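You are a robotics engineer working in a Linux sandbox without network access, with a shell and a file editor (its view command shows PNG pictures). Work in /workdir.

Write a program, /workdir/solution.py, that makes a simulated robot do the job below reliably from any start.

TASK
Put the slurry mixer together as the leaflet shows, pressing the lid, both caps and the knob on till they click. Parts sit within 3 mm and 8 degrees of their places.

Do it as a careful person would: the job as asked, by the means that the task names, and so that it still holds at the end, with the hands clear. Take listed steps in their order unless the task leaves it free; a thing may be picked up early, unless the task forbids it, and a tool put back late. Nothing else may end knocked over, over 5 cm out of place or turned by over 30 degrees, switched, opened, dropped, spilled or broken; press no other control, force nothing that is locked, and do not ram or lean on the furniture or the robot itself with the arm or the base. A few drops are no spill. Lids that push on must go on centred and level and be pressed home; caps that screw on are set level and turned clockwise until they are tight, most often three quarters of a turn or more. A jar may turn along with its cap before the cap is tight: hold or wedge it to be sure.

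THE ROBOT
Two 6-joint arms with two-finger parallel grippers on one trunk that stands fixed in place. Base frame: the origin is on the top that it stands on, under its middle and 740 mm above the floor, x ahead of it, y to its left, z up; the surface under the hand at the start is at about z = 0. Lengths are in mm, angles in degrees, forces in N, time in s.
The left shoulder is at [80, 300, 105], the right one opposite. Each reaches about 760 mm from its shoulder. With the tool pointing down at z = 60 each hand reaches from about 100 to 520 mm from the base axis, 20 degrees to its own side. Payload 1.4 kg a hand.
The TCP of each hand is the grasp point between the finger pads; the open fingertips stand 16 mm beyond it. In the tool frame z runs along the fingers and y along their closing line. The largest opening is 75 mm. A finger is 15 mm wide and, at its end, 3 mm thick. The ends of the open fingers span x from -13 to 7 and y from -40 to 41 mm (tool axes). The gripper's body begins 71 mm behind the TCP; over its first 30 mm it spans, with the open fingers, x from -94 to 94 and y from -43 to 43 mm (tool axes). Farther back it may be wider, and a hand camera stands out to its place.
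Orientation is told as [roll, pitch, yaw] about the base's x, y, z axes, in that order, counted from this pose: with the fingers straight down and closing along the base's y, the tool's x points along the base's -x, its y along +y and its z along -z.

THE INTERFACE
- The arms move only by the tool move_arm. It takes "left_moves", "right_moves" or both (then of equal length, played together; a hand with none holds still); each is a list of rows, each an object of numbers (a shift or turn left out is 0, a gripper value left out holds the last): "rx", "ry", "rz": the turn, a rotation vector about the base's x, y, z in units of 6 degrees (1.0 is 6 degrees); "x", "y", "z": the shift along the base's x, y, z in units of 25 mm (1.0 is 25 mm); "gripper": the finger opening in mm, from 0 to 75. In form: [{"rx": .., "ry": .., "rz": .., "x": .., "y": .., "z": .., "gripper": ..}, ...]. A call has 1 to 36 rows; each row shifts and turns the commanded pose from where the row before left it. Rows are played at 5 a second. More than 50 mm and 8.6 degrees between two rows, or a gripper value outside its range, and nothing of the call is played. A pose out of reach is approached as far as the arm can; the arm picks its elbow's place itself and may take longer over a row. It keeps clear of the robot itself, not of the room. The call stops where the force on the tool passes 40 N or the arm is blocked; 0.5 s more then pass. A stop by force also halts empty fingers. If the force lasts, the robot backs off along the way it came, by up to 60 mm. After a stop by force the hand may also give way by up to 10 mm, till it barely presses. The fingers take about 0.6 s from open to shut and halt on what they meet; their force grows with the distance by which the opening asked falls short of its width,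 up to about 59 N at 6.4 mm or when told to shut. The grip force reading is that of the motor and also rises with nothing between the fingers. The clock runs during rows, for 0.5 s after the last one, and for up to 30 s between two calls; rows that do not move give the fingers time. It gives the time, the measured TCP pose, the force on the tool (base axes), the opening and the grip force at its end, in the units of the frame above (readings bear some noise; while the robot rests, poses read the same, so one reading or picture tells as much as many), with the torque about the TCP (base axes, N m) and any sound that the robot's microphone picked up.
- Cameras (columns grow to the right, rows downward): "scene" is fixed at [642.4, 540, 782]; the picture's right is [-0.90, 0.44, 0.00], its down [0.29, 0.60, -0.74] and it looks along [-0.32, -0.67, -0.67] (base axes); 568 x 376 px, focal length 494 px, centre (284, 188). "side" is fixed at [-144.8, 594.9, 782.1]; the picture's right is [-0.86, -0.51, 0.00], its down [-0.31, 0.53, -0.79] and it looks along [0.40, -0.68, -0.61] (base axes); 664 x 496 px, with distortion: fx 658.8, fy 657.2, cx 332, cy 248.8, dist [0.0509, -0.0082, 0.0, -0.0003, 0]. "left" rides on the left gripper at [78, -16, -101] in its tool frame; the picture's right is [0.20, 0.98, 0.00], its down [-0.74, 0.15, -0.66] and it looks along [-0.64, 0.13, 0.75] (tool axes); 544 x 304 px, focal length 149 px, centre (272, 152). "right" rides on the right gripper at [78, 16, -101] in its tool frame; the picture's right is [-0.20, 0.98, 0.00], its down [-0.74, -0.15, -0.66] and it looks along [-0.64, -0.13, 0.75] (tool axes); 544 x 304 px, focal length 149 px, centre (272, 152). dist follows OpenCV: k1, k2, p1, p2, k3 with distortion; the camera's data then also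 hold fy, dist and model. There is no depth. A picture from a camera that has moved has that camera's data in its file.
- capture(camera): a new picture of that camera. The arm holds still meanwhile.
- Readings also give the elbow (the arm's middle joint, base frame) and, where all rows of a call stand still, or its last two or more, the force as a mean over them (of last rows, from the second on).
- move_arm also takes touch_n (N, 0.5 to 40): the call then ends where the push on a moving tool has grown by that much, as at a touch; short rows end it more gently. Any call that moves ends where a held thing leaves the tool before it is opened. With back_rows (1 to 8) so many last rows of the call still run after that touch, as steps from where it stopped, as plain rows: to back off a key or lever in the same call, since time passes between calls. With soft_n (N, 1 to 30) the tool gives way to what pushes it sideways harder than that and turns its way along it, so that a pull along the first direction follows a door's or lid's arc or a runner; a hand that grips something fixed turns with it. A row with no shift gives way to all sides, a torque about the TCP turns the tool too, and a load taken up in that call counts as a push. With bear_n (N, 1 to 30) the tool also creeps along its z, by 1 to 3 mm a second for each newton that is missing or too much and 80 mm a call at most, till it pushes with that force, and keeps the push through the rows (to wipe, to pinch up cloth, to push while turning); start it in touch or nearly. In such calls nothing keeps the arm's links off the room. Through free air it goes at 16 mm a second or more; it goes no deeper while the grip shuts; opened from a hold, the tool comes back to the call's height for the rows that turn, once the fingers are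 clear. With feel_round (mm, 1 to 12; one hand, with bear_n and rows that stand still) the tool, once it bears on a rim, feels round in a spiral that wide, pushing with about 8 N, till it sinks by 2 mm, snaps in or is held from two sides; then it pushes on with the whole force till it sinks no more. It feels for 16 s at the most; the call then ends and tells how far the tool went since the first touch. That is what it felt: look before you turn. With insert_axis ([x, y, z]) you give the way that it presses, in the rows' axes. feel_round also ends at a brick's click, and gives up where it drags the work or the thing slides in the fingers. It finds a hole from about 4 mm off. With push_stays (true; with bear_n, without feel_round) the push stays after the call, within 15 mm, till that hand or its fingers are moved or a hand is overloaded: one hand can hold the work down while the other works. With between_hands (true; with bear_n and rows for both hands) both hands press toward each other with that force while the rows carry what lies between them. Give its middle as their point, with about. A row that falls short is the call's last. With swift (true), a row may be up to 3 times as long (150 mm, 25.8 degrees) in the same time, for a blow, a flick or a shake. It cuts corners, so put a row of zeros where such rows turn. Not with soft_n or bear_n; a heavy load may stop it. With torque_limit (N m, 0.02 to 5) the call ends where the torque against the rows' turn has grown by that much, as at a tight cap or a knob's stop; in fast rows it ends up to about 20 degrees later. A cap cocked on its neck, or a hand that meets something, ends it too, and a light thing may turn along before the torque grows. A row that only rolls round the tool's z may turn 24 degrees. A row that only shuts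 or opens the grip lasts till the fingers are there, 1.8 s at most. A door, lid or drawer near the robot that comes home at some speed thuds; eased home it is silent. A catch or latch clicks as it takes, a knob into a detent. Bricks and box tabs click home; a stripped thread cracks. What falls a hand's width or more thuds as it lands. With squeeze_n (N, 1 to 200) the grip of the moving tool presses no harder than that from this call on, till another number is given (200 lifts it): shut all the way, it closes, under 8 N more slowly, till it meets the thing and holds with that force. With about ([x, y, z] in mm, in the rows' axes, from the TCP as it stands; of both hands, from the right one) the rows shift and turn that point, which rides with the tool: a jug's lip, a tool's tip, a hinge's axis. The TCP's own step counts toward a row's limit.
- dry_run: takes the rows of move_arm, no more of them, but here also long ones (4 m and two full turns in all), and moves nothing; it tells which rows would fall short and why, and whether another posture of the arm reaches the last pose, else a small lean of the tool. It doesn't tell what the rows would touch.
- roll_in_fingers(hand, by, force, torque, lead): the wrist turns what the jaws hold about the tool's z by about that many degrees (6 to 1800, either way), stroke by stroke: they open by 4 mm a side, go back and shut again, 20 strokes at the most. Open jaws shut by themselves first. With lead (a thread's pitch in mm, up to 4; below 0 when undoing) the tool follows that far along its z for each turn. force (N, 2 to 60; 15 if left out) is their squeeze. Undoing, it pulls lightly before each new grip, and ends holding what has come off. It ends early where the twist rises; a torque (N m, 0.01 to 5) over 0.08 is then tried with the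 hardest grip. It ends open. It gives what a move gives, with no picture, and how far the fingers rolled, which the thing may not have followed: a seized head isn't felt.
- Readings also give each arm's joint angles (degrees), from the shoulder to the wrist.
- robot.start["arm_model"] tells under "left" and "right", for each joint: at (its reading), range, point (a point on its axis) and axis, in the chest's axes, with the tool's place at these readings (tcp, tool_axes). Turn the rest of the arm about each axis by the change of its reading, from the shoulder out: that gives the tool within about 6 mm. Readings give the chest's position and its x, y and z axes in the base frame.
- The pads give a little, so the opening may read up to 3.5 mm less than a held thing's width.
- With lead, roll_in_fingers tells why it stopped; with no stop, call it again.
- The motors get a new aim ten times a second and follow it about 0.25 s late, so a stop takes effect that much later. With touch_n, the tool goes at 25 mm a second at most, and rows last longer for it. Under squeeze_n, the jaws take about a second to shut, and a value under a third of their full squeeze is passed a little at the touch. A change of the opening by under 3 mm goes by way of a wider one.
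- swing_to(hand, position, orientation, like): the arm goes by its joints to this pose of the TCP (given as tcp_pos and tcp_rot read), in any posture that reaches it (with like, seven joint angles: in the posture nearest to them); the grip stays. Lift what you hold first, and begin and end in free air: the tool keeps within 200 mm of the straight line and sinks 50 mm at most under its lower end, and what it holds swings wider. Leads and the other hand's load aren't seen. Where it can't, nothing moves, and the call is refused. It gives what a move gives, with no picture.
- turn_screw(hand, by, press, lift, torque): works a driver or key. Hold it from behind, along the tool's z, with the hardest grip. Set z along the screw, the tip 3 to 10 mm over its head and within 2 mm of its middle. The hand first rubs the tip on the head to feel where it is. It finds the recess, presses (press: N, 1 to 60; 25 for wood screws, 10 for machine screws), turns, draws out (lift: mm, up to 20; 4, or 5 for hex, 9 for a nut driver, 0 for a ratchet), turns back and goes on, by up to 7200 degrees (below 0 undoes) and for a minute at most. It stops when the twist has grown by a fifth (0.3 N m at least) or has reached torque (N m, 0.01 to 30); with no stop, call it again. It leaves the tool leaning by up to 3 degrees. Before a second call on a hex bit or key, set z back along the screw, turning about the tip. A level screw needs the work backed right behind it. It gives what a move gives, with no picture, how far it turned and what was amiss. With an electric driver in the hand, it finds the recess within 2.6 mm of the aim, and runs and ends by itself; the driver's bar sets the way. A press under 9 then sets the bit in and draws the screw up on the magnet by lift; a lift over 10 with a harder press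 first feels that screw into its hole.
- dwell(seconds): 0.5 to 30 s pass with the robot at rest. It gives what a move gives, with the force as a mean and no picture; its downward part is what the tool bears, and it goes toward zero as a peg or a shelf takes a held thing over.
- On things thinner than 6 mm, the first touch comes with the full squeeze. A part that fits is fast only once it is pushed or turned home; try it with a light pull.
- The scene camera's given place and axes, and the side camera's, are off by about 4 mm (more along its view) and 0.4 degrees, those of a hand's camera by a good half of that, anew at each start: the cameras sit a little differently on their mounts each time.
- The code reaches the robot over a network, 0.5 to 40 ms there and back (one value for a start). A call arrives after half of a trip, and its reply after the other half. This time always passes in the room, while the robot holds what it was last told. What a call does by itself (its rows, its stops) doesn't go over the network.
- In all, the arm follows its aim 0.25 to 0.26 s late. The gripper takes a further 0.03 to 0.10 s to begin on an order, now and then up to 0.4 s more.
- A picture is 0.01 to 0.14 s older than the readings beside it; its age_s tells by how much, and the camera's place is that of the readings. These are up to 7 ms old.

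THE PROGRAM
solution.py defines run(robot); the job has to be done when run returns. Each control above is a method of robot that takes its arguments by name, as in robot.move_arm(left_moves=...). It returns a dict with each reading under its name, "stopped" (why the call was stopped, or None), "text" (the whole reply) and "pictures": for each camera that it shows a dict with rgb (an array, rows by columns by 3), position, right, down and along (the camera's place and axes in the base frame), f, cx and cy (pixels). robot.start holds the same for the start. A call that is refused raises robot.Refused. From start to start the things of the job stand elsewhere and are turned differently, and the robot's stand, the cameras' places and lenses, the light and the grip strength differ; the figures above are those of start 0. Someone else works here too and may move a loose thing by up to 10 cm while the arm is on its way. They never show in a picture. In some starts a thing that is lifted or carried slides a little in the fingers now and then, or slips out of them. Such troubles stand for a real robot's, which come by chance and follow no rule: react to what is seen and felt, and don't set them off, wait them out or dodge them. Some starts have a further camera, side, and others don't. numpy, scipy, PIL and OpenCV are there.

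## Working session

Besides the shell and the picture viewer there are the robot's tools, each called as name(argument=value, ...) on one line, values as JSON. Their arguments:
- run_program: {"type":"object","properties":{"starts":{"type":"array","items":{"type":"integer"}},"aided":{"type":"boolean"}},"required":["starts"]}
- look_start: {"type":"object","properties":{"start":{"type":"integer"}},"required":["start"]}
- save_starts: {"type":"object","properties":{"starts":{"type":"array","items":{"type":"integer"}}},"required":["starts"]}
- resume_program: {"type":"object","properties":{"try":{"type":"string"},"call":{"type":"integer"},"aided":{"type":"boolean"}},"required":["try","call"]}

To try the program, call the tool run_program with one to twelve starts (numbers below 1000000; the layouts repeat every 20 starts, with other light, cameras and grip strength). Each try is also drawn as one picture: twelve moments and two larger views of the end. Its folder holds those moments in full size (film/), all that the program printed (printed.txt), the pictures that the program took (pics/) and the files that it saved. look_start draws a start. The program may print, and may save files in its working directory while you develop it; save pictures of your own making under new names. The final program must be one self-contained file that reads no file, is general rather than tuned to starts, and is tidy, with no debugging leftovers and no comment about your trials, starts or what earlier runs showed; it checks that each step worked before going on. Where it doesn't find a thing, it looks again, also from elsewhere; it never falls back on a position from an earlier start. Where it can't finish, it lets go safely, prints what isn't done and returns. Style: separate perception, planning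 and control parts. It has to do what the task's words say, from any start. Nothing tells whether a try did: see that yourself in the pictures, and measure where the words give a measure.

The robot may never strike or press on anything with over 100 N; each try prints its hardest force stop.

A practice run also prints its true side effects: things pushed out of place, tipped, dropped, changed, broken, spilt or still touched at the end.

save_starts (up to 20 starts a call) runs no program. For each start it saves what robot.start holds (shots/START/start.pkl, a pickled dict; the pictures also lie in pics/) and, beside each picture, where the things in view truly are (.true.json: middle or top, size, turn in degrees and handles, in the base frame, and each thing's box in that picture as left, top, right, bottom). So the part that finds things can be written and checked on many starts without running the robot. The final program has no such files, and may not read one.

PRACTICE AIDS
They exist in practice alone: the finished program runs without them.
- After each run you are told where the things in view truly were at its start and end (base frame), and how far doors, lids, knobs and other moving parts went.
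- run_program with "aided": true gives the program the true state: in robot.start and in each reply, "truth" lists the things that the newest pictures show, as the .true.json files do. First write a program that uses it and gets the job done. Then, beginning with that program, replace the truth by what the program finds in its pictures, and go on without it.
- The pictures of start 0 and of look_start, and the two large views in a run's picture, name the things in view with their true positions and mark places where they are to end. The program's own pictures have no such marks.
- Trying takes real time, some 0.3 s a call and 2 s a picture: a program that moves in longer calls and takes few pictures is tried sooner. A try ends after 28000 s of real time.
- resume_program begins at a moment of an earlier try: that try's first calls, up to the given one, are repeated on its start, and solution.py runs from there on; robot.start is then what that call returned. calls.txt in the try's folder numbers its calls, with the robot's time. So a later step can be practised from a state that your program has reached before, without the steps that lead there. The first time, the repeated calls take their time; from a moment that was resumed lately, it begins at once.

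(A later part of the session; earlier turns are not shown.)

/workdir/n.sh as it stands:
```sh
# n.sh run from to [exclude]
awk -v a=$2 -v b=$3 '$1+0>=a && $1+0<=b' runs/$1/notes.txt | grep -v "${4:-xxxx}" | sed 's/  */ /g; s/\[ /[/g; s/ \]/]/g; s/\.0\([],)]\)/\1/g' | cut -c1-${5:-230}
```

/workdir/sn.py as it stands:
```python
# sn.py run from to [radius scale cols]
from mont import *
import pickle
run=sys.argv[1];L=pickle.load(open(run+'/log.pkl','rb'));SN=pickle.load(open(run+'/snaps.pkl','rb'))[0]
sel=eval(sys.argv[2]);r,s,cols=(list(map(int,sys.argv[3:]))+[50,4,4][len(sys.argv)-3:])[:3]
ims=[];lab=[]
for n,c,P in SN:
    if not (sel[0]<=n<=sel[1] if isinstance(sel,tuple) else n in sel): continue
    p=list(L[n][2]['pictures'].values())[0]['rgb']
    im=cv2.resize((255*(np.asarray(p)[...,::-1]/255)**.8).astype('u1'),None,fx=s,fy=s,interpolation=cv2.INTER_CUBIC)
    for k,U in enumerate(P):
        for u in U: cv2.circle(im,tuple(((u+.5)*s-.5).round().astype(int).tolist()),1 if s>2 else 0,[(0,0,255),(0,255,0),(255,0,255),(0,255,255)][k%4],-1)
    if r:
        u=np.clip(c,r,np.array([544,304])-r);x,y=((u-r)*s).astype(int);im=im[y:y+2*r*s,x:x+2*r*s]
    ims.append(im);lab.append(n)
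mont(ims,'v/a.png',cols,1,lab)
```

run_program(starts=[2,3,6,7,8,14], aided=true)

```text
start 2: the program ran to its end; ended at 959 s after 436 calls; force stops 0; side effects: mx crank is still touched; picture: runs/019_start2/film.png
truly, at the start (base frame, mm): mixer jug middle [439.0, -149.0, 55.0], turned 114.0 degrees; square shaft middle [471.0, -11.0, 81.0], turned -67.0 degrees; wire beater middle [191.0, -73.0, 15.0], turned -79.0 degrees; beater spacer middle [125.0, -242.0, 6.0], turned 92.0 degrees; wire beater middle [364.0, 13.0, 15.0], turned -58.0 degrees; shaft bush middle [311.0, -111.0, 12.0], turned -148.0 degrees; mixer crank middle [311.0, -290.0, 12.0], turned -89.0 degrees; mixer lid middle [435.0, -316.0, 13.0], turned 112.0 degrees; shaft cap middle [248.0, -147.0, 8.0], turned -37.0 degrees; crank knob middle [168.0, -225.0, 14.0], turned 119.0 degrees; spout cap middle [266.0, 42.0, 8.0], turned -59.0 degrees; broccoli crown middle [386.0, 279.0, 29.0], turned -146.0 degrees; broccoli crown middle [386.0, 207.0, 29.0], turned -99.0 degrees; pineapple chunk middle [312.0, 279.0, 18.0], turned -177.0 degrees; pineapple chunk middle [313.0, 206.0, 18.0], turned -130.0 degrees; vegetable board middle [314.0, 207.0, 5.0], turned -90.0 degrees
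truly, at the end (base frame, mm): mixer jug middle [439.0, -94.0, 55.0], turned 118.0 degrees; square shaft middle [449.0, -111.0, 83.0], turned -61.0 degrees; wire beater middle [448.0, -112.0, 43.0], turned -151.0 degrees; beater spacer middle [449.0, -112.0, 65.0], turned 118.0 degrees; wire beater middle [449.0, -111.0, 85.0], turned 29.0 degrees; shaft bush middle [449.0, -111.0, 126.0], turned -153.0 degrees; mixer crank middle [449.0, -85.0, 201.0], turned 119.0 degrees; mixer lid middle [449.0, -112.0, 115.0], turned 118.0 degrees; shaft cap middle [248.0, -147.0, 8.0], turned -37.0 degrees; crank knob middle [168.0, -225.0, 14.0], turned 119.0 degrees; spout cap middle [479.0, -96.0, 123.0], turned -90.0 degrees; shaft stand middle [469.0, -13.0, 11.0], turned -66.0 degrees; mixer leaflet middle [630.0, -135.0, 133.0], turned -90.0 degrees; broccoli crown middle [386.0, 279.0, 29.0], turned -146.0 degrees; pineapple chunk middle [312.0, 279.0, 18.0], turned -177.0 degrees; mushroom cap middle [242.0, 279.0, 21.0], turned 121.0 degrees
Setback with the shaft: the jug is not where it was
Setback with the crank: the left hand finds no place to watch from
Setback with the crank: the left hand finds no place to watch from
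Setback with the crank: the left hand finds no place to watch from
Setback with the crank: there is no way to carry it
Setback with the crank: there is no way to carry it
Setback with the crank: there is no way to carry it
Setback with the crank: there is no way to carry it
Setback with the crank: there is no way to carry it
Setback with the crank: there is no way to carry it
Setback with the crank: there is no way to carry it
Setback with the crank: there is no way to carry it
Setback with the crank: there is no way to carry it
Stopped: the crank could not be put on. Not put on: crank, shaft cap, knob
The hands could not be put away: there is no way to carry it

start 3: the program ran to its end; ended at 2402 s after 979 calls; force stops 0; side effects: none; picture: runs/019_start3/film.png
truly, at the start (base frame, mm): mixer jug middle [360.0, -135.0, 55.0], turned -90.0 degrees; square shaft middle [479.0, -51.0, 81.0], turned -89.0 degrees; wire beater middle [205.0, -5.0, 15.0], turned -66.0 degrees; beater spacer middle [196.0, -137.0, 6.0], turned 168.0 degrees; wire beater middle [378.0, 33.0, 15.0], turned -77.0 degrees; shaft bush middle [167.0, -236.0, 12.0], turned -55.0 degrees; mixer crank middle [261.0, -121.0, 12.0], turned -163.0 degrees; mixer lid middle [348.0, -284.0, 13.0], turned -7.0 degrees; shaft cap middle [484.0, -202.0, 8.0], turned 123.0 degrees; crank knob middle [85.0, -134.0, 14.0], turned -43.0 degrees; spout cap middle [219.0, -222.0, 8.0], turned -74.0 degrees; broccoli crown middle [386.0, 279.0, 29.0], turned -146.0 degrees; broccoli crown middle [386.0, 207.0, 29.0], turned -99.0 degrees; pineapple chunk middle [312.0, 279.0, 18.0], turned -177.0 degrees; pineapple chunk middle [313.0, 206.0, 18.0], turned -130.0 degrees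; vegetable board middle [314.0, 207.0, 5.0], turned -90.0 degrees
truly, at the end (base frame, mm): mixer jug middle [360.0, -135.0, 55.0], turned -90.0 degrees; square shaft middle [370.0, -113.0, 83.0], turned -91.0 degrees; wire beater middle [205.0, -5.0, 15.0], turned -66.0 degrees; beater spacer middle [196.0, -137.0, 6.0], turned 168.0 degrees; wire beater middle [378.0, 33.0, 15.0], turned -77.0 degrees; shaft bush middle [167.0, -236.0, 12.0], turned -55.0 degrees; mixer crank middle [261.0, -121.0, 12.0], turned -163.0 degrees; mixer lid middle [348.0, -284.0, 13.0], turned -7.0 degrees; shaft cap middle [484.0, -202.0, 8.0], turned 123.0 degrees; crank knob middle [85.0, -134.0, 14.0], turned -43.0 degrees; spout cap middle [219.0, -222.0, 8.0], turned -74.0 degrees; pineapple chunk middle [312.0, 279.0, 18.0], turned -177.0 degrees; broccoli crown middle [386.0, 279.0, 29.0], turned -146.0 degrees; mushroom cap middle [242.0, 279.0, 21.0], turned 121.0 degrees; pineapple chunk middle [313.0, 206.0, 18.0], turned -130.0 degrees; broccoli crown middle [386.0, 207.0, 29.0], turned -99.0 degrees
Setback with the shaft: it is not on its seat
Setback with the shaft: not found: shaft
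Setback with the shaft: not found: shaft
Setback with the shaft: not found: shaft
Setback with the shaft: not found: shaft
Setback with the shaft: not found: shaft
Setback with the shaft: not found: shaft
Setback with the shaft: not found: shaft
Setback with the shaft: not found: shaft
Setback with the shaft: not found: shaft
Setback with the shaft: not found: shaft
Setback with the shaft: not found: shaft
Setback with the shaft: not found: shaft
Setback with the shaft: not found: shaft
Stopped: the shaft could not be put on. Not put on: shaft, beater, spacer, beater, lid, spout cap, bush, crank, shaft cap, knob

start 6: the program ran to its end; ended at 1046 s after 461 calls; force stops 0; side effects: none; picture: runs/019_start6/film.png
truly, at the start (base frame, mm): mixer jug middle [372.0, -133.0, 55.0], turned -88.0 degrees; square shaft middle [471.0, 53.0, 81.0], turned -80.0 degrees; wire beater middle [251.0, -42.0, 15.0], turned -14.0 degrees; beater spacer middle [470.0, -105.0, 6.0], turned -144.0 degrees; wire beater middle [367.0, 26.0, 15.0], turned -166.0 degrees; shaft bush middle [290.0, -194.0, 12.0], turned -69.0 degrees; mixer crank middle [168.0, -223.0, 12.0], turned 48.0 degrees; mixer lid middle [450.0, -284.0, 13.0], turned -178.0 degrees; shaft cap middle [291.0, -236.0, 8.0], turned -170.0 degrees; crank knob middle [364.0, -306.0, 14.0], turned 34.0 degrees; spout cap middle [246.0, 49.0, 8.0], turned 28.0 degrees; broccoli crown middle [386.0, 279.0, 29.0], turned -146.0 degrees; broccoli crown middle [386.0, 207.0, 29.0], turned -99.0 degrees; pineapple chunk middle [312.0, 279.0, 18.0], turned -177.0 degrees; pineapple chunk middle [313.0, 206.0, 18.0], turned -130.0 degrees; vegetable board middle [314.0, 207.0, 5.0], turned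 -90.0 degrees
truly, at the end (base frame, mm): mixer jug middle [372.0, -133.0, 55.0], turned -88.0 degrees; square shaft middle [370.0, -113.0, 83.0], turned -87.0 degrees; wire beater middle [371.0, -113.0, 44.0], turned 3.0 degrees; beater spacer middle [370.0, -112.0, 65.0], turned -88.0 degrees; wire beater middle [370.0, -112.0, 85.0], turned -177.0 degrees; shaft bush middle [370.0, -113.0, 126.0], turned -87.0 degrees; mixer crank middle [370.0, -132.0, 150.0], turned -88.0 degrees; mixer lid middle [371.0, -113.0, 115.0], turned -89.0 degrees; shaft cap middle [370.0, -113.0, 158.0], turned -154.0 degrees; crank knob middle [370.0, -154.0, 160.0], turned 65.0 degrees; spout cap middle [337.0, -114.0, 123.0], turned -3.0 degrees; pineapple chunk middle [312.0, 279.0, 18.0], turned -177.0 degrees; broccoli crown middle [386.0, 279.0, 29.0], turned -146.0 degrees; mushroom cap middle [242.0, 279.0, 21.0], turned 121.0 degrees; pineapple chunk middle [313.0, 206.0, 18.0], turned -130.0 degrees; broccoli crown middle [386.0, 207.0, 29.0], turned -99.0 degrees
Setback with the crank: there is no way to grasp it
The mixer is put together.

start 7: the program ran to its end; ended at 1527 s after 643 calls; force stops 0; side effects: none; picture: runs/019_start7/film.png
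truly, at the start (base frame, mm): mixer jug middle [348.0, -127.0, 55.0], turned -160.0 degrees; square shaft middle [461.0, -2.0, 81.0], turned -67.0 degrees; wire beater middle [187.0, 29.0, 15.0], turned 172.0 degrees; beater spacer middle [205.0, -310.0, 6.0], turned 176.0 degrees; wire beater middle [324.0, 19.0, 15.0], turned 61.0 degrees; shaft bush middle [154.0, -318.0, 12.0], turned 97.0 degrees; mixer crank middle [146.0, -69.0, 12.0], turned 56.0 degrees; mixer lid middle [326.0, -287.0, 13.0], turned -132.0 degrees; shaft cap middle [214.0, -94.0, 8.0], turned -87.0 degrees; crank knob middle [181.0, -144.0, 14.0], turned -143.0 degrees; spout cap middle [80.0, -181.0, 8.0], turned 8.0 degrees; broccoli crown middle [386.0, 279.0, 29.0], turned -146.0 degrees; broccoli crown middle [386.0, 207.0, 29.0], turned -99.0 degrees; pineapple chunk middle [312.0, 279.0, 18.0], turned -177.0 degrees; pineapple chunk middle [313.0, 206.0, 18.0], turned -130.0 degrees; vegetable board middle [314.0, 207.0, 5.0], turned -90.0 degrees
truly, at the end (base frame, mm): mixer jug middle [348.0, -127.0, 55.0], turned -160.0 degrees; square shaft middle [367.0, -120.0, 83.0], turned -71.0 degrees; wire beater middle [367.0, -120.0, 44.0], turned 109.0 degrees; beater spacer middle [367.0, -120.0, 65.0], turned -71.0 degrees; wire beater middle [367.0, -120.0, 86.0], turned 19.0 degrees; shaft bush middle [367.0, -120.0, 126.0], turned -71.0 degrees; mixer crank middle [349.0, -125.0, 150.0], turned -160.0 degrees; mixer lid middle [366.0, -120.0, 115.0], turned -160.0 degrees; shaft cap middle [367.0, -119.0, 158.0], turned -113.0 degrees; crank knob middle [328.0, -133.0, 160.0], turned -146.0 degrees; spout cap middle [355.0, -88.0, 123.0], turned 95.0 degrees; pineapple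 chunk middle [312.0, 279.0, 18.0], turned -177.0 degrees; broccoli crown middle [386.0, 279.0, 29.0], turned -146.0 degrees; mushroom cap middle [242.0, 279.0, 21.0], turned 121.0 degrees; pineapple chunk middle [313.0, 206.0, 18.0], turned -130.0 degrees; broccoli crown middle [386.0, 207.0, 29.0], turned -99.0 degrees
Setback with the beater: it is not where it was
Setback with the spacer: the jug is not where it was
Setback with the lid: stopped in row 10 (right hand): the held thing left the tool; the commanded pose is now the measured one
Setback with the bush: the right arm fell short
The mixer is put together.

start 8: the program ran to its end; ended at 1247 s after 509 calls; force stops 0; side effects: none; picture: runs/019_start8/film.png
truly, at the start (base frame, mm): mixer jug middle [373.0, -123.0, 55.0], turned 75.0 degrees; square shaft middle [467.0, 46.0, 81.0], turned -90.0 degrees; wire beater middle [120.0, 3.0, 15.0], turned 97.0 degrees; beater spacer middle [399.0, 31.0, 6.0], turned -78.0 degrees; wire beater middle [130.0, -106.0, 15.0], turned -17.0 degrees; shaft bush middle [273.0, -140.0, 12.0], turned -56.0 degrees; mixer crank middle [125.0, -196.0, 12.0], turned 40.0 degrees; mixer lid middle [343.0, -288.0, 13.0], turned 95.0 degrees; shaft cap middle [214.0, -136.0, 8.0], turned 180.0 degrees; crank knob middle [239.0, 48.0, 14.0], turned -177.0 degrees; spout cap middle [233.0, -235.0, 8.0], turned -179.0 degrees; broccoli crown middle [386.0, 279.0, 29.0], turned -146.0 degrees; broccoli crown middle [386.0, 207.0, 29.0], turned -99.0 degrees; pineapple chunk middle [312.0, 279.0, 18.0], turned -177.0 degrees; pineapple chunk middle [313.0, 206.0, 18.0], turned -130.0 degrees; vegetable board middle [314.0, 207.0, 5.0], turned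 -90.0 degrees
truly, at the end (base frame, mm): mixer jug middle [374.0, -123.0, 55.0], turned 75.0 degrees; square shaft middle [368.0, -142.0, 83.0], turned -105.0 degrees; wire beater middle [368.0, -142.0, 85.0], turned 79.0 degrees; beater spacer middle [368.0, -142.0, 65.0], turned -102.0 degrees; wire beater middle [368.0, -142.0, 43.0], turned -12.0 degrees; shaft bush middle [369.0, -142.0, 126.0], turned -17.0 degrees; mixer crank middle [374.0, -123.0, 150.0], turned 74.0 degrees; mixer lid middle [368.0, -142.0, 115.0], turned 75.0 degrees; shaft cap middle [369.0, -142.0, 158.0], turned 166.0 degrees; crank knob middle [381.0, -101.0, 160.0], turned 174.0 degrees; spout cap middle [401.0, -151.0, 123.0], turned -178.0 degrees; pineapple chunk middle [312.0, 279.0, 18.0], turned -177.0 degrees; broccoli crown middle [386.0, 279.0, 29.0], turned -146.0 degrees; mushroom cap middle [242.0, 279.0, 21.0], turned 121.0 degrees; pineapple chunk middle [313.0, 206.0, 18.0], turned -130.0 degrees; broccoli crown middle [386.0, 207.0, 29.0], turned -99.0 degrees
The mixer is put together.

start 14: the program ran to its end; ended at 2649 s after 1061 calls; force stops 0; side effects: none; picture: runs/019_start14/film.png
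truly, at the start (base frame, mm): mixer jug middle [349.0, -117.0, 55.0], turned -83.0 degrees; square shaft middle [472.0, -33.0, 81.0], turned -89.0 degrees; wire beater middle [214.0, 29.0, 15.0], turned -112.0 degrees; beater spacer middle [432.0, -104.0, 6.0], turned 60.0 degrees; wire beater middle [369.0, 32.0, 15.0], turned 117.0 degrees; shaft bush middle [221.0, -308.0, 12.0], turned 128.0 degrees; mixer crank middle [248.0, -98.0, 12.0], turned -115.0 degrees; mixer lid middle [434.0, -269.0, 13.0], turned 82.0 degrees; shaft cap middle [181.0, -63.0, 8.0], turned 81.0 degrees; crank knob middle [443.0, -155.0, 14.0], turned 21.0 degrees; spout cap middle [146.0, -119.0, 8.0], turned -89.0 degrees; broccoli crown middle [386.0, 279.0, 29.0], turned -146.0 degrees; broccoli crown middle [386.0, 207.0, 29.0], turned -99.0 degrees; pineapple chunk middle [312.0, 279.0, 18.0], turned -177.0 degrees; pineapple chunk middle [313.0, 206.0, 18.0], turned -130.0 degrees; vegetable board middle [314.0, 207.0, 5.0], turned -90.0 degrees
truly, at the end (base frame, mm): mixer jug middle [349.0, -116.0, 55.0], turned -83.0 degrees; square shaft middle [351.0, -95.0, 83.0], turned -77.0 degrees; wire beater middle [340.0, -103.0, 102.0], turned -176.0 degrees; beater spacer middle [432.0, -104.0, 6.0], turned 60.0 degrees; wire beater middle [369.0, 32.0, 15.0], turned 117.0 degrees; shaft bush middle [221.0, -308.0, 12.0], turned 128.0 degrees; mixer crank middle [248.0, -98.0, 12.0], turned -115.0 degrees; mixer lid middle [434.0, -269.0, 13.0], turned 82.0 degrees; shaft cap middle [181.0, -63.0, 8.0], turned 81.0 degrees; crank knob middle [443.0, -155.0, 14.0], turned 21.0 degrees; spout cap middle [146.0, -119.0, 8.0], turned -89.0 degrees; pineapple chunk middle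 [312.0, 279.0, 18.0], turned -177.0 degrees; broccoli crown middle [386.0, 279.0, 29.0], turned -146.0 degrees; mushroom cap middle [242.0, 279.0, 21.0], turned 121.0 degrees; pineapple chunk middle [313.0, 206.0, 18.0], turned -130.0 degrees; broccoli crown middle [386.0, 207.0, 29.0], turned -99.0 degrees
Setback with the beater: it is not on its seat
Setback with the beater: not found: beater
Setback with the beater: not found: beater
Setback with the beater: not found: beater
Setback with the beater: not found: beater
Setback with the beater: not found: beater
Setback with the beater: not found: beater
Setback with the beater: not found: beater
Setback with the beater: not found: beater
Setback with the beater: not found: beater
Setback with the beater: not found: beater
Setback with the beater: not found: beater
Setback with the beater: not found: beater
Setback with the beater: not found: beater
Stopped: the beater could not be put on. Not put on: beater, spacer, beater, lid, spout cap, bush, crank, shaft cap, knob
```

```bash
cd /workdir; sh n.sh 019_start3 50 100 "settle\|drift" 190 | head -32; echo; sh n.sh 019_start14 76 135 "settle\|drift" 210 | head -34
```

```text
50 down [-0.87 0.81 -2.66 -0.16 -0.03 0.04]
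53 grip 7.30
55 hold 0.54 0.60 [-0.29 -0.21 -0.58 2.4 -1.96 2.41] [-0.51 -0.54 5.11 2.19 -2.42 2.22] 7.30
58 hold 0.72 0.73 [0.1 -0.15 -1.49 1.92 -0.35 2.16] [0.06 -0.22 -0.74 1.97 -0.53 2.17] 7.30
58 watch jug 0.50 [0. -0.01 -0. 0. -0. 0.38] shaft 0.72 [-0.77 0.01 0.93 0.02 -0.08 -0.36]
62 hold 0.50 0.61 [-0.58 0.03 -1.53 -0.76 -0.28 -1.41] [0.35 0.22 -2.92 0.21 2.62 0.62] 7.30
62 watch jug 0.53 [0.35 0.07 -0. 0. 0. -0.23] shaft 0.61 [0.23 -0.01 0.24 0.1 0.29 -1.52]
65 watch jug 0.51 [0.91 0.05 -0. 0. 0. -0.35] shaft 0.53 [1.15 0.24 -1.15 0.25 0.85 3.22]
65 lined [0.35 -2.99 7.99] miss [-2.71 -1.05 1.21 -0.26 0.49 0.27]
71 watch jug 0.50 [1.44 -0.11 -0. 0. 0. 0.07] shaft 0.48 [0.16 0.06 -0.06 -0.21 0.2 3.19]
71 lined [2.19 -0.87 2.22] miss [-0.68 -3.03 -0.69 -0.28 0.17 0.05]
76 watch jug 0.50 [2.24 -0.35 -0. 0. 0. 0.33] shaft 0.47 [-0.08 0.24 0.09 -0. 0.06 2.34]
76 lined [0.96 -0.12 4.03] miss [-0.35 -3.36 0.94 -0.06 -0.01 0.27]
77 in [-6.35 13.68 -15.79] [0.2, 0.3, -1]
79 watch jug 0.47 [2.08 -1.27 -0. 0. 0. 0.59] shaft 0.48 [0.16 -0.05 -1.23 0.01 0.14 -1.11]
79 seen [-3.58 14. -15.75] [([371, -113, 85], -91, 3, [8, 162])]
83 watch jug 0.30 [-0.48 -0.29 0. -0. 0. -0.77] shaft 0.21 [0.4 0.19 -0.05 1.04 0.55 -8.17]
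83 sits shaft 0.21 [0.21 0.2 0.2 0.21 0.21 0.21 0.22 0.24] 0.25
87 watch jug 0.26 [-0.94 -0.47 -0. 0. 0. 0.28] shaft 0.20 [-0.1 0.12 0.05 1.11 0.47 1.3]
87 sits shaft 0.20 [0.2 0.21 0.19 0.21 0.2 0.22 0.22 0.24] 0.24
91 watch jug 0.26 [-0.78 -0.87 -0. 0. -0. 1.6] shaft 0.32 [-0.18 -0.09 0.05 1.51 0.86 -1.14]
91 sits shaft 0.32 [0.32 0.32 0.33 0.35 0.35 0.36 0.36 0.36] 0.37
91 SETBACK it is not on its seat

76 watch jug 0.49 [1.12 -3.18 -0. 0. 0. -0.05] shaft 0.46 [0.51 -0.28 1.83 -0.29 0.42 0.21]
76 lined [2.88 -2.04 5.23] miss [-4.94 -2.76 0.41 -0.67 0.07 -0.06]
77 in [-2.54 3.17 -16.] [0.3, 0.4, 2.4]
79 watch jug 0.38 [-3.22 1.34 0. -0. -0. -0.34] shaft 0.46 [-2.33 0.37 0.63 -0.11 -1.01 0.52]
79 seen [-2.47 2.59 -19.48] [([346, -97, 83], -83, 1, [6, 159])]
83 watch jug 0.52 [0.93 -3.49 -0. 0. 0. -0.23] shaft 0.49 [0.33 -0.12 0.1 0.08 0.06 0.59]
83 sits shaft 0.49 [0.49 0.5 0.49 0.46 0.44 0.42 0.42 0.41] 0.44
83 placed shaft [([347, -97, 83], -83, 0, [6, 159])] [([349, -117, 55], -83, 0, [0, 110])]
85 SAVE 1 cpu 67
85 grasp beater 32.64 True tilt 25 [64. 12. 113. 33. 76. -36.] [37. 5. 115. 34. 89. -6.]
88 confirm beater 0.67 [0.01 -0.03 0. -0. -0. -0.06]
89 down [0.33 1.01 2.99 0.44 -0.77 -0.34]
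90 confirm beater 0.66 [0.01 -0.01 0. -0. -0. 0.04]
91 down [1.31 0.99 1.93 0.42 -0.51 -0.23]
94 grip 16.70
96 hold 0.66 0.54 [0.3 0.29 -0.69 3.1 -0.97 7.42] [-1.59 -0.23 2.18 0.46 -7.33 4.07] 16.70
99 hold 0.72 0.72 [0.25 0.01 -0.45 0.07 0.12 -0.06] [0.19 0. -0.36 0.12 0.07 -0.07] 16.70
99 watch jug 0.31 [-0.85 1.45 -0. 0. -0. 1.85] shaft 0.57 [-0.11 0.2 -0.01 -0.44 1.01 -1.93] beater 0.72 [-0.08 -0.05 0.07 -0.01 -0. -0.01]
103 hold 0.50 0.50 [0.32 -0. -0.69 0.04 -0.11 -0.01] [0.35 0.02 -0.72 0.04 -0.11 -0.04] 16.70
103 watch jug 0.50 [-0.47 -3.47 -0. 0. 0. -0.98] shaft 0.56 [0.58 -0.01 0.07 -0.14 0.22 0.07] beater 0.50 [0.25 0.23 -0.39 0.12 0.51 0.2]
106 watch jug 0.25 [-1.21 -0.11 0. 0. -0. -0.4] shaft 0.48 [0.29 -0.14 0. -0.78 0.53 0.69] beater 0.37 [0.39 0.18 -0.37 -0.18 -0.09 -0.11]
106 lined [5.96 5.02 3.12] miss [5.3 8.73 -4.63 -0.91 0.67 -1.21]
110 watch jug 0.33 [-0.93 0.81 0. -0. 0. -1.] shaft 0.50 [-0.01 0.15 -0.07 0.01 0.03 -0.22] beater 0.44 [-0.15 0. 0.2 0.32 -0.24 0.39]
110 lined [0.47 -0.17 3.35] miss [0.21 -0.98 0.1 0.17 0.28 0.58]
111 in [8.1 4.57 -1.35] [0.7, 0.8, 8.6]
113 watch jug 0.20 [-0.64 1.83 -0. -0. -0. -0.65] shaft 0.24 [-0.09 0.19 0.08 -0.62 0.49 4.64] beater 0.63 [-0.48 -0.43 0.44 -0.31 0.01 -0.3]
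113 seen [3.07 4.38 0.45] [([344, -94, 173], -174, 4, [155, 192]), ([369, 32, 15], 117, 0, [0, 30])]
116 watch jug 0.28 [-1.26 0.2 0. 0. -0. 0.78] shaft 0.41 [-0.01 -0.16 0.13 1.25 0.26 -2.65] beater 0.46 [0.29 0.19 -0.16 0.11 -0.9 0.03]
116 lined [-1.22 6.12 6.02] miss [-1.88 1.84 -1.65 0.2 0.17 0.24]
119 watch jug 0.30 [-1.05 0.24 0. 0. 0. -0.04] shaft 0.44 [0.19 -0.13 -0.04 0.71 0.59 -0.62] beater 0.47 [0.11 0.06 -0.1 -0.1 0.19 0.1]
119 lined [-2.6 1.18 3.77] miss [-1.93 3.29 0.76 -0.07 0.12 -0.13]
122 watch jug 0.38 [-1.79 -1.1 -0. 0. -0. 0.57] shaft 0.48 [0.18 -0.07 -0.07 0.43 1.38 -0.55] beater 0.55 [-0.04 -0.03 -0.09 0.05 0.82 0.18]
122 lined [-5.38 -2.43 2.5] miss [-4.69 -0.53 -0.38 0.18 -0.28 0.17]
127 watch jug 0.37 [0.54 0.11 0. 0. 0. 0.1] shaft 0.50 [0.19 0.04 -0.02 0.29 1.5 -0.08] beater 0.48 [0.27 0.16 -0.21 0.03 -0.43 0.02]
```

```bash
cd /workdir && sh n.sh 019_start14 0 112 "hold\|confirm" 130 | grep -v " find " | cut -c1-150; python3 sn.py runs/019_start14 "[59,62,63,65,66,102,103,105,106]" 0 2 3
```

```text
44 SAVE 0 cpu 63
44 grasp shaft 45.20 True tilt 35 [38. 26. 74. 49. 109. 26.] [42. -4. 109. 43. 109. 26.]
47 drift [1.2 0.5 -0. -0.1 0.1 0.]
48 down [0.89 0.99 -4.28 -0.17 0.54 0.7]
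49 drift [1. -0.1 0.7 -0.1 0.2 0.1]
50 down [-0.91 -0.07 1.92 0.15 -0.15 0.14]
51 grip 7.30
53 drift [1. 0.7 -0.7 -0.1 0.1 0.1]
56 drift [0.5 -0.2 -0.1 -0.1 0.1 0.1]
56 watch jug 0.73 [0.49 -0.36 -0. 0. 0. 0.18] shaft 0.57 [-0.09 -0. 0.08 -0.01 -0.16 -0.59]
60 drift [-0.2 1. 1.5 -0.1 -0.1 0.1] [0.9 -0.8 -0.2 -0.2 0.1 0.]
60 watch jug 0.54 [0.84 0.12 0. 0. 0. -0.51] shaft 0.53 [0.15 -0.03 -0.14 -0.02 0.14 0.69]
63 drift [-0.6 1.1 1.8 -0. 0.2 0.] [1.7 -1.5 -0.6 -0.5 0.1 -0.]
63 watch jug 0.51 [0.95 -0.51 -0. 0. 0. 0.24] shaft 0.51 [0.75 -0.02 -0.37 0.16 0.09 0.44]
63 lined [1.06 -2.72 5.58] miss [-2.56 -1.54 -1.95 -0.44 0.49 0.43]
65 settle [-0.83 -0.49 -1.86 -0.23 0.24 0.15]
66 settle [-0.53 -0.08 -1.27 -0.15 0.26 0.]
67 settle [-0.22 0.72 0.2 -0.04 0.08 0.07]
69 drift [-0.6 1.3 1.9 0. 0.2 0.1] [2.5 -2.1 -1.8 -0.8 -0.1 -0.1]
69 watch jug 0.50 [1.45 -1.11 -0. 0. 0. 0.05] shaft 0.49 [-0.09 0.01 -0.17 -0.04 0.14 0.09]
69 lined [-0.18 -1.41 3.54] miss [-2.14 -1.03 0.72 -0.24 0.03 0.2]
70 settle [0.29 -0.24 0.44 -0. 0.02 -0.06]
72 drift [-0.4 1.4 1.8 0.2 0.1 0.3] [3.3 -3.2 -2.2 -1.1 -0.4 -0.1]
72 watch jug 0.48 [1.79 -1.73 -0. 0. 0. 0.75] shaft 0.50 [0.17 0.31 -1.42 0.38 0.28 0.23]
72 lined [1.38 -0.55 1.81] miss [-2.04 -2.96 0.23 -0.42 -0.06 0.38]
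73 settle [-1.07 -0.75 -1.7 -0.22 0.22 0.08]
74 settle [-0.07 0.16 -0.05 -0.02 0.06 0.1]
76 drift [-0.7 1.3 2. 0.1 0.3 -0.] [5.3 -4.6 -6.1 -0.9 -0.7 0.2]
76 watch jug 0.49 [1.12 -3.18 -0. 0. 0. -0.05] shaft 0.46 [0.51 -0.28 1.83 -0.29 0.42 0.21]
76 lined [2.88 -2.04 5.23] miss [-4.94 -2.76 0.41 -0.67 0.07 -0.06]
77 in [-2.54 3.17 -16.] [0.3, 0.4, 2.4]
79 drift [-0.3 1. 1.2 0.2 0.1 0.4] [2.9 -0.2 -0.8 -0.6 -0.6 -0.1]
79 watch jug 0.38 [-3.22 1.34 0. -0. -0. -0.34] shaft 0.46 [-2.33 0.37 0.63 -0.11 -1.01 0.52]
79 seen [-2.47 2.59 -19.48] [([346, -97, 83], -83, 1, [6, 159])]
83 drift [0.5 -0.8 -0.5 0.1 0.3 0.8] [6.8 -2.7 -7.4 -0.3 -1.1 0.5]
83 watch jug 0.52 [0.93 -3.49 -0. 0. 0. -0.23] shaft 0.49 [0.33 -0.12 0.1 0.08 0.06 0.59]
83 sits shaft 0.49 [0.49 0.5 0.49 0.46 0.44 0.42 0.42 0.41] 0.44
83 placed shaft [([347, -97, 83], -83, 0, [6, 159])] [([349, -117, 55], -83, 0, [0, 110])]
85 SAVE 1 cpu 67
85 grasp beater 32.64 True tilt 25 [64. 12. 113. 33. 76. -36.] [37. 5. 115. 34. 89. -6.]
88 drift [0.9 -0.6 -0.2 0.2 0.1 0.1]
89 down [0.33 1.01 2.99 0.44 -0.77 -0.34]
90 drift [-0.2 0.5 -0. 0.1 0. -0.1]
91 down [1.31 0.99 1.93 0.42 -0.51 -0.23]
92 settle [1.02 1.77 1.26 0.26 -0.26 -0.01]
93 settle [0.22 -0.43 -0.53 -0.2 -0.01 -0.23]
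94 grip 16.70
96 drift [3.1 -0.7 -2.5 -0.7 -0.5 -0.8]
99 drift [1.4 0.9 -0.5 0.2 -0.4 -0.2]
99 watch jug 0.31 [-0.85 1.45 -0. 0. -0. 1.85] shaft 0.57 [-0.11 0.2 -0.01 -0.44 1.01 -1.93] beater 0.72 [-0.08 -0.05 0.07 -0.01 -
103 drift [0.1 -2.3 -5.5 -0.9 0.2 0.4] [8.7 2.3 -6.8 -0.3 -1. -1.]
103 watch jug 0.50 [-0.47 -3.47 -0. 0. 0. -0.98] shaft 0.56 [0.58 -0.01 0.07 -0.14 0.22 0.07] beater 0.50 [0.25 0.23 -0.39 0.12 0.
106 drift [2.2 -4.8 -5.4 0.2 0.3 0.2] [0.7 2.4 0.4 0.7 -0.1 0.1]
106 watch jug 0.25 [-1.21 -0.11 0. 0. -0. -0.4] shaft 0.48 [0.29 -0.14 0. -0.78 0.53 0.69] beater 0.37 [0.39 0.18 -0.37 -0.18 -0.0
106 lined [5.96 5.02 3.12] miss [5.3 8.73 -4.63 -0.91 0.67 -1.21]
108 settle [0.2 0.37 0.49 0.03 -0.09 0.11]
110 drift [2.3 -8.4 -1.4 -0.1 0.6 -0.] [0.9 0.7 0.1 0.2 -0.1 -0.1]
110 watch jug 0.33 [-0.93 0.81 0. -0. 0. -1.] shaft 0.50 [-0.01 0.15 -0.07 0.01 0.03 -0.22] beater 0.44 [-0.15 0. 0.2 0.32 -0.24 0
110 lined [0.47 -0.17 3.35] miss [0.21 -0.98 0.1 0.17 0.28 0.58]
111 in [8.1 4.57 -1.35] [0.7, 0.8, 8.6]
```

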